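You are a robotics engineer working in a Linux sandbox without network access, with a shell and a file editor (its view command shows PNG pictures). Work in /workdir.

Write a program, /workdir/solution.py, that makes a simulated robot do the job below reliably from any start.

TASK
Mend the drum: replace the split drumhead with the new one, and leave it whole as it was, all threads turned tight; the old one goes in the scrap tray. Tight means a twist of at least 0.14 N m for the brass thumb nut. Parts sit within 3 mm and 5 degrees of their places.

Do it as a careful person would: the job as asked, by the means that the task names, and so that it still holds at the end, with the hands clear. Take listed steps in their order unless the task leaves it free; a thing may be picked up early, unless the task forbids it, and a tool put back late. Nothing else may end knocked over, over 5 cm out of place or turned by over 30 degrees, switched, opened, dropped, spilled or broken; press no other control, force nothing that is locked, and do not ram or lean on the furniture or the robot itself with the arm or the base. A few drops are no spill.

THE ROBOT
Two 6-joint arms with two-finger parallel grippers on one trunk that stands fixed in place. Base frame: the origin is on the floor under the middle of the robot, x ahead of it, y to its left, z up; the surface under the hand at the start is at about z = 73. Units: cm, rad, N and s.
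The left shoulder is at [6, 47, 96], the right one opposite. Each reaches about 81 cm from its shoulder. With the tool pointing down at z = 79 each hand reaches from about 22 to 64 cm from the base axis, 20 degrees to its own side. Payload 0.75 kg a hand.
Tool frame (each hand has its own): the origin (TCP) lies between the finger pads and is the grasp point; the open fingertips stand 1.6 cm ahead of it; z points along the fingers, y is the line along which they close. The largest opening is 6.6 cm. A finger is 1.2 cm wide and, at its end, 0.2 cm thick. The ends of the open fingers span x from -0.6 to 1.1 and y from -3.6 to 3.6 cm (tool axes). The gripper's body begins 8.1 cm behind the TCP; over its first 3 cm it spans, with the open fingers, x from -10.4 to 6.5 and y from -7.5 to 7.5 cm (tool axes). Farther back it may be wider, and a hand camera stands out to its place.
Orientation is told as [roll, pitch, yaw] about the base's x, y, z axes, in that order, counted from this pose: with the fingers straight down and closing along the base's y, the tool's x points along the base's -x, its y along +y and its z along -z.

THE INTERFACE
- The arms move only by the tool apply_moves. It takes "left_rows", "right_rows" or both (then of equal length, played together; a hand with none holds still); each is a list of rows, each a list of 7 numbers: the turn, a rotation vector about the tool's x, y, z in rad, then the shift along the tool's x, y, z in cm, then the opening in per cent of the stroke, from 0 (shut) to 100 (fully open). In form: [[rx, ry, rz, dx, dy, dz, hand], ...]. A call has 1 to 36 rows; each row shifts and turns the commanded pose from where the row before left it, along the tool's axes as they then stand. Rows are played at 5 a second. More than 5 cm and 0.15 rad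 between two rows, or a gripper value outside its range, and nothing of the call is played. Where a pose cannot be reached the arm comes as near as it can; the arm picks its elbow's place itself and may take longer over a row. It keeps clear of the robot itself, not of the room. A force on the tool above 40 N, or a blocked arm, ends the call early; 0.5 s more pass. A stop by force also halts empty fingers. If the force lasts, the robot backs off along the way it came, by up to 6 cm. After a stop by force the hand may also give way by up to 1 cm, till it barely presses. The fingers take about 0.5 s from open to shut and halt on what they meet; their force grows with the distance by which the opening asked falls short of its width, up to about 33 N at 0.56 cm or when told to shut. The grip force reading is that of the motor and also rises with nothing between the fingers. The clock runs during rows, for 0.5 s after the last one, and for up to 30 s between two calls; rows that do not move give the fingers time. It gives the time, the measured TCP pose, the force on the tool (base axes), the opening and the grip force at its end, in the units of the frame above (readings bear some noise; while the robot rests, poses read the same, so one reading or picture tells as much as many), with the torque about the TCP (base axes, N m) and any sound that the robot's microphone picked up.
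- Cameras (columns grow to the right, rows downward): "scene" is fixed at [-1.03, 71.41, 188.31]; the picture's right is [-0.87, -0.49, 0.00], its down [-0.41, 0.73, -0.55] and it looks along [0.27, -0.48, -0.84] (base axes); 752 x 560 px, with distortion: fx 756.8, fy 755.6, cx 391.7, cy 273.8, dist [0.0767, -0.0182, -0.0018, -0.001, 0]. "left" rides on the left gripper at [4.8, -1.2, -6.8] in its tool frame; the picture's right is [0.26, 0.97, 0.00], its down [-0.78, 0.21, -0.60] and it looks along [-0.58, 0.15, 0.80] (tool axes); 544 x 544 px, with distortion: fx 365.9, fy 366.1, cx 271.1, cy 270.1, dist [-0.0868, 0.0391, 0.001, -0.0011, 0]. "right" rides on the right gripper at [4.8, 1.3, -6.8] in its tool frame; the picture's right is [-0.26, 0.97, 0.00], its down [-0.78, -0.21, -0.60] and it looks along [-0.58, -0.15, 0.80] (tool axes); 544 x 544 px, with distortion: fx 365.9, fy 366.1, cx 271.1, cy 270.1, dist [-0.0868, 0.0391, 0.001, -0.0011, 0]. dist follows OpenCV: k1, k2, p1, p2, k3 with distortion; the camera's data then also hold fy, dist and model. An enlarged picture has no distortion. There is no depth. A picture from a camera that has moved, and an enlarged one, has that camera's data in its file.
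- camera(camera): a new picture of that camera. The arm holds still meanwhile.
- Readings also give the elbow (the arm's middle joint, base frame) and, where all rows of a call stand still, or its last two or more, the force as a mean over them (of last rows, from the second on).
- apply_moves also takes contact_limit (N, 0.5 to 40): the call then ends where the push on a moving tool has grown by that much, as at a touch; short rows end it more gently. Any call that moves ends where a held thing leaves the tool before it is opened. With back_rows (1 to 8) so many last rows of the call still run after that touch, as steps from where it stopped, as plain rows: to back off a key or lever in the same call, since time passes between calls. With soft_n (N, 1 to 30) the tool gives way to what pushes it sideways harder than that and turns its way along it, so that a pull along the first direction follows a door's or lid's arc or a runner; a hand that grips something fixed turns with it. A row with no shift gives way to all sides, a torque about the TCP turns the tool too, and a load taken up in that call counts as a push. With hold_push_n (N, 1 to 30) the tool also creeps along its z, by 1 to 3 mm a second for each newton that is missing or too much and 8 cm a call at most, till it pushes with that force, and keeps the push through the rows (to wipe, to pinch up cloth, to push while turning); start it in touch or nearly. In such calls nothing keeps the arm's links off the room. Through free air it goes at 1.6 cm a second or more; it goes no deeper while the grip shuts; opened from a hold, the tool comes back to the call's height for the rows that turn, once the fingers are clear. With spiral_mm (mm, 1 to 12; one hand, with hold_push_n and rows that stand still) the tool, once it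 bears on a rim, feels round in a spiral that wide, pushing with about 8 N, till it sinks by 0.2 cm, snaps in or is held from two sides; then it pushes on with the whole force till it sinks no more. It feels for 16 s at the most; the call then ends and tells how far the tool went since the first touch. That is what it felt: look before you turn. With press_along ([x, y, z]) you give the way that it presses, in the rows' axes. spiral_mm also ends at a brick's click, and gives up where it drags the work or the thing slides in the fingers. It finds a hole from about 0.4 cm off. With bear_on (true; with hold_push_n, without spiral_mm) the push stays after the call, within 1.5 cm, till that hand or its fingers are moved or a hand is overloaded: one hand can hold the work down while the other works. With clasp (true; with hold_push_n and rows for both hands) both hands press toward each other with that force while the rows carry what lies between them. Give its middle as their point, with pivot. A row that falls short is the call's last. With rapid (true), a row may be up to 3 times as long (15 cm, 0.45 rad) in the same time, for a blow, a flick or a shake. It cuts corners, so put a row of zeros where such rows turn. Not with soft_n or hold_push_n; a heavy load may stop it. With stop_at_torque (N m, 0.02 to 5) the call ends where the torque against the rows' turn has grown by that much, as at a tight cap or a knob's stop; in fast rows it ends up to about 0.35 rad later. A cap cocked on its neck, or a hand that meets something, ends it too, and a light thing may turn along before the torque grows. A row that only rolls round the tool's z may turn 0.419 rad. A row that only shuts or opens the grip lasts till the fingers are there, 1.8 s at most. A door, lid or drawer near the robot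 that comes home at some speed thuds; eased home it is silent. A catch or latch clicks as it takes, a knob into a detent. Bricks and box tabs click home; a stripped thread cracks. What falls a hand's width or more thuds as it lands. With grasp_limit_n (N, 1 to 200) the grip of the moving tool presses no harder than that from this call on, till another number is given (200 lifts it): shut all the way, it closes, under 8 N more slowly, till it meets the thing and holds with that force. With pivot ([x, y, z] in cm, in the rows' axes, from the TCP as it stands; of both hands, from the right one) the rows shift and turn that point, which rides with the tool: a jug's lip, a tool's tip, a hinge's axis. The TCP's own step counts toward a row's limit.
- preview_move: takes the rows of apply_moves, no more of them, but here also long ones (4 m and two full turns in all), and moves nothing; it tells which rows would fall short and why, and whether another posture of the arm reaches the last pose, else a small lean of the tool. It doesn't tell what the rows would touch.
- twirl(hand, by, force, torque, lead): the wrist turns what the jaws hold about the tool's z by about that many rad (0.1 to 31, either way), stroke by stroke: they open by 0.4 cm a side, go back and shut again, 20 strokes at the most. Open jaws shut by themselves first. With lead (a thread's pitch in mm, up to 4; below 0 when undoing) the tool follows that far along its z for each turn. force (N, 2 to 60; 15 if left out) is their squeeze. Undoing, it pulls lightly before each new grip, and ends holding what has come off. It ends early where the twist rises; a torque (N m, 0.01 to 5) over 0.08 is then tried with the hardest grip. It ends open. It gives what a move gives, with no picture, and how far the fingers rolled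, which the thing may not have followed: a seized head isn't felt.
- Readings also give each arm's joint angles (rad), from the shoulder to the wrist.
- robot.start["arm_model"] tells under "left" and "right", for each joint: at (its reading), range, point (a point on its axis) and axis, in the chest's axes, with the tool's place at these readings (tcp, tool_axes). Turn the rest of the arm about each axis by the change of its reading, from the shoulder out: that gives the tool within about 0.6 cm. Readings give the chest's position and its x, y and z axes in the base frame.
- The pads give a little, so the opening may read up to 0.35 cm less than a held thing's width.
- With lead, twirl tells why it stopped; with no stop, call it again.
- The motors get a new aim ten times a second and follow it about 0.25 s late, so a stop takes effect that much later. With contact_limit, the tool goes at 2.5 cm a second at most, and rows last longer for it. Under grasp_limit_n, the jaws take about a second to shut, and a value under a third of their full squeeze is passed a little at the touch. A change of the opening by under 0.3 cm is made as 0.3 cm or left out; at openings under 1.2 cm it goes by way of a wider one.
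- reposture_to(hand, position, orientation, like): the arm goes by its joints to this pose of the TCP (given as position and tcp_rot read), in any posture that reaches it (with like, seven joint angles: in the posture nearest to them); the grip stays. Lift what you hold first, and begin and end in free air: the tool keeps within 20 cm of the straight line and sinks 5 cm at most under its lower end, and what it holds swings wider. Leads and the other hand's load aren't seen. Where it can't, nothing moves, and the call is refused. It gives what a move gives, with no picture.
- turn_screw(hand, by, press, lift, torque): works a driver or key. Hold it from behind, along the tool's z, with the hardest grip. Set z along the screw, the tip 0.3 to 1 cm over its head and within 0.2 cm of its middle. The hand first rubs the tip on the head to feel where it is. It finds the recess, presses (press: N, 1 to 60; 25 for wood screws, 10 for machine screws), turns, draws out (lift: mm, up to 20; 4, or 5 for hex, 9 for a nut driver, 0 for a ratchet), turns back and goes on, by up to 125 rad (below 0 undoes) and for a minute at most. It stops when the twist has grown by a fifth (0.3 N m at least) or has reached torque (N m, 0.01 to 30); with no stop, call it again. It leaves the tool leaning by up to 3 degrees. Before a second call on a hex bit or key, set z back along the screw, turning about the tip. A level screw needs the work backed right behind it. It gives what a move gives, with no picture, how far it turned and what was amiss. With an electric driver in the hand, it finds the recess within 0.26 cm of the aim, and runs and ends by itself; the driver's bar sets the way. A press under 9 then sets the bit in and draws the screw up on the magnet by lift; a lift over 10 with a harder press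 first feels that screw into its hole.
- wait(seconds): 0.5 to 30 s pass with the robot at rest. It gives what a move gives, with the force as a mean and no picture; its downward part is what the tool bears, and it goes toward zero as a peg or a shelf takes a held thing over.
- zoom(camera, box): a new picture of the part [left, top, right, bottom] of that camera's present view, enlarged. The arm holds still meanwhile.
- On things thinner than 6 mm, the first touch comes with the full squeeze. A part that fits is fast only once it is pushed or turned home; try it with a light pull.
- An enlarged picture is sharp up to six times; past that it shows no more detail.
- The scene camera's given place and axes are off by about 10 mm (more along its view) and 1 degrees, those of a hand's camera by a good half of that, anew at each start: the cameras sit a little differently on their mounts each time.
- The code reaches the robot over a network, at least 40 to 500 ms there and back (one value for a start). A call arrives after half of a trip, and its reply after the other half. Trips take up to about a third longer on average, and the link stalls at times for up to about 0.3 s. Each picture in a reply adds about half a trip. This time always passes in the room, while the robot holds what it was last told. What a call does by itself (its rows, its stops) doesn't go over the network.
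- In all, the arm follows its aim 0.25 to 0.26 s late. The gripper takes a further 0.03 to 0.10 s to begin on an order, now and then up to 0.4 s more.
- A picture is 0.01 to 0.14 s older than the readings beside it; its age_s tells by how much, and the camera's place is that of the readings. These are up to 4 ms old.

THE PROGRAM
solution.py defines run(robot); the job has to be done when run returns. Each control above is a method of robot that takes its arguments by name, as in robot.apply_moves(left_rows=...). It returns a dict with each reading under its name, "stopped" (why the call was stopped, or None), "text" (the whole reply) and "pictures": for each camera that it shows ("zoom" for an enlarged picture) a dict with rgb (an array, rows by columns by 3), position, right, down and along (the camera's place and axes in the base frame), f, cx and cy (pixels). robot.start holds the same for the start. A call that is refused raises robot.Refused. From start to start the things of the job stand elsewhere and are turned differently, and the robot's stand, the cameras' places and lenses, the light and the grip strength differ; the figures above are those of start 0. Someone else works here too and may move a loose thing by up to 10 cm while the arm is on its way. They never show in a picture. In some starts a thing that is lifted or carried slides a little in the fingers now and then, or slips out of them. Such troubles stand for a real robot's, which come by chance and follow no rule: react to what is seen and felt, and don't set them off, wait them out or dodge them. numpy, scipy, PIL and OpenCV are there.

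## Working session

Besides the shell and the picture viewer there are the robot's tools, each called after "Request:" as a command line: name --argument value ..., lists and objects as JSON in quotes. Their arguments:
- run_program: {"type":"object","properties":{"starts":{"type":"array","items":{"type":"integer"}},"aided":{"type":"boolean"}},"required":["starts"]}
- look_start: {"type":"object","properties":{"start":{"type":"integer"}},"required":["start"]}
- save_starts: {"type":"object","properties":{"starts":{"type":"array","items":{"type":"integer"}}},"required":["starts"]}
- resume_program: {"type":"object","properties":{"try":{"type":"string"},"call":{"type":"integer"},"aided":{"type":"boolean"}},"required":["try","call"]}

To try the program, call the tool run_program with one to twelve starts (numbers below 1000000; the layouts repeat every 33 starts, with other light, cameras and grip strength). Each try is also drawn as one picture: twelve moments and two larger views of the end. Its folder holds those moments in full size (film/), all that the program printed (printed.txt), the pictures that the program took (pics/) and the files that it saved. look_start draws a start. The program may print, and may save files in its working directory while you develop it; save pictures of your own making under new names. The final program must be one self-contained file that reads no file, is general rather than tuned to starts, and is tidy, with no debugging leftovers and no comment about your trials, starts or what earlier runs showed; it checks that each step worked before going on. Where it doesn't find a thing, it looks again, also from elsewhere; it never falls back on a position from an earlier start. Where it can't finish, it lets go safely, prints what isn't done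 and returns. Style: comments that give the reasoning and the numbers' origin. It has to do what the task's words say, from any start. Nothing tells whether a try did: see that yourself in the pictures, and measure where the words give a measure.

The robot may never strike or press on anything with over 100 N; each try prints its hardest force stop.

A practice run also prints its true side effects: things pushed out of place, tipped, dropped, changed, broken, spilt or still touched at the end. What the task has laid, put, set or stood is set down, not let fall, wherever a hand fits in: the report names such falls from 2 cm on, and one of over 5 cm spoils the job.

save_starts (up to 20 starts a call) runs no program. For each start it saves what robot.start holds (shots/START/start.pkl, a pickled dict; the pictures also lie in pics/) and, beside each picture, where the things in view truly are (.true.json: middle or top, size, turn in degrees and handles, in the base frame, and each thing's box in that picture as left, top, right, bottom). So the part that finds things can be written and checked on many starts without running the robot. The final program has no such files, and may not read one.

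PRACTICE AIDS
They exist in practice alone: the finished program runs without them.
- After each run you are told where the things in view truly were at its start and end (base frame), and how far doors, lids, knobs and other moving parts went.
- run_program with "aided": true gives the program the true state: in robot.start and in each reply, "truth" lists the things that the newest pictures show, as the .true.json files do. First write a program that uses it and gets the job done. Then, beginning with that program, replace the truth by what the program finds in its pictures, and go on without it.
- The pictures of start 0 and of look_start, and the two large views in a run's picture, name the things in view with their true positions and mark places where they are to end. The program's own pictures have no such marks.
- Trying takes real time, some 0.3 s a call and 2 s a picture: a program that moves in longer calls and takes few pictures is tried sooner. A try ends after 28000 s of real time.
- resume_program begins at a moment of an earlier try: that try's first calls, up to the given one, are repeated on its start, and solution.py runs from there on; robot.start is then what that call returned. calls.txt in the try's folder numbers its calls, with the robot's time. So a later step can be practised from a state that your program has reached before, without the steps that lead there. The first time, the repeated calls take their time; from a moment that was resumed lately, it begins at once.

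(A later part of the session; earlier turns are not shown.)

View /tmp/strays.png

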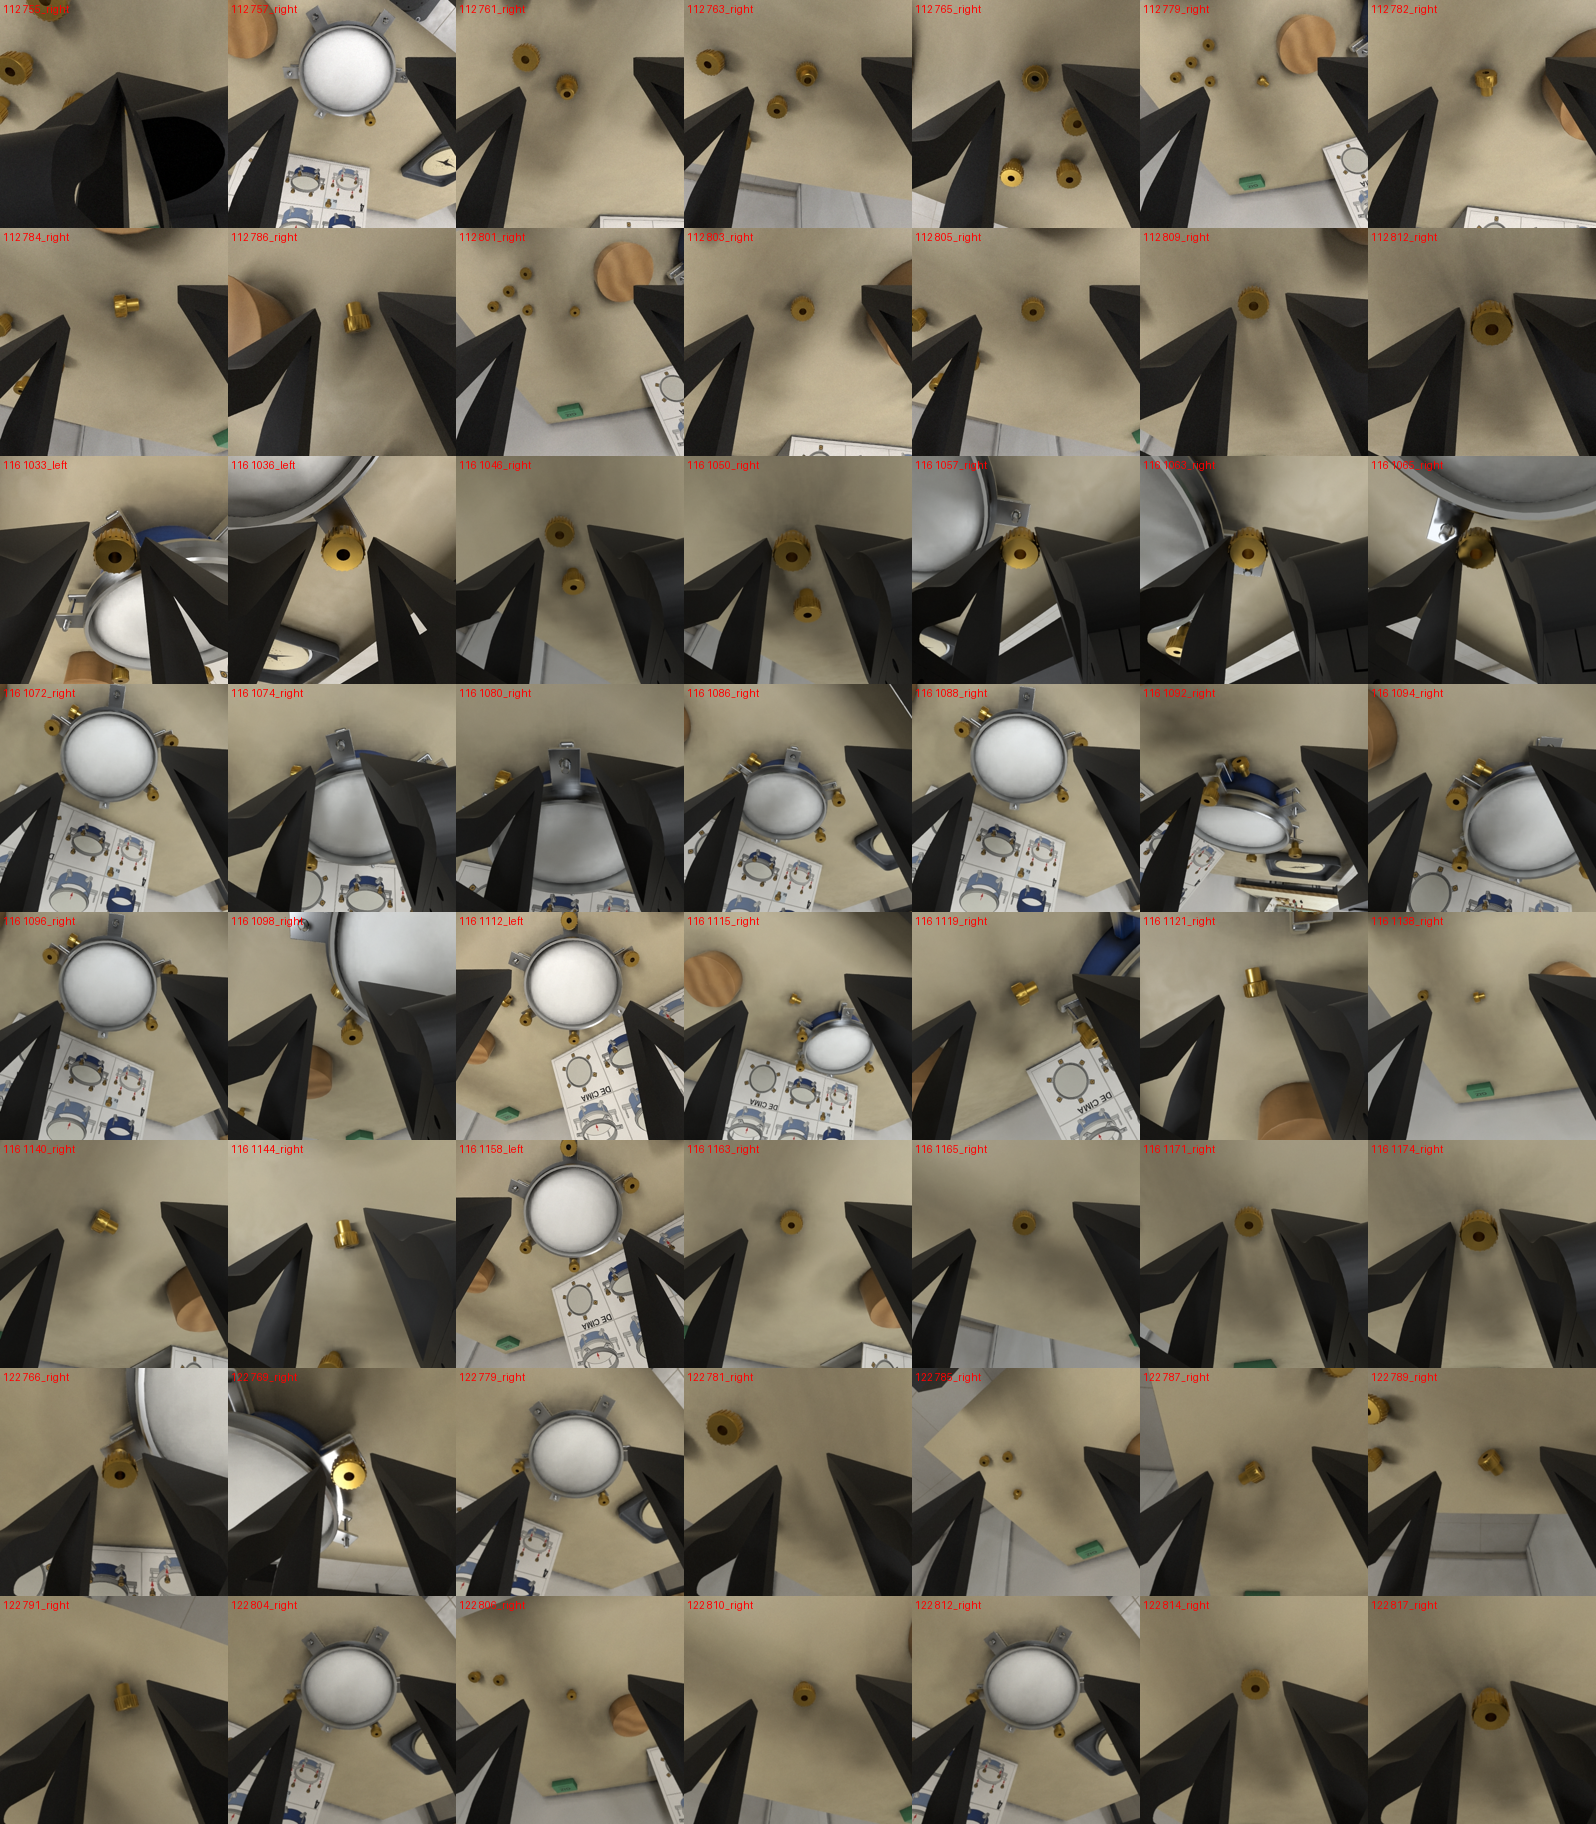

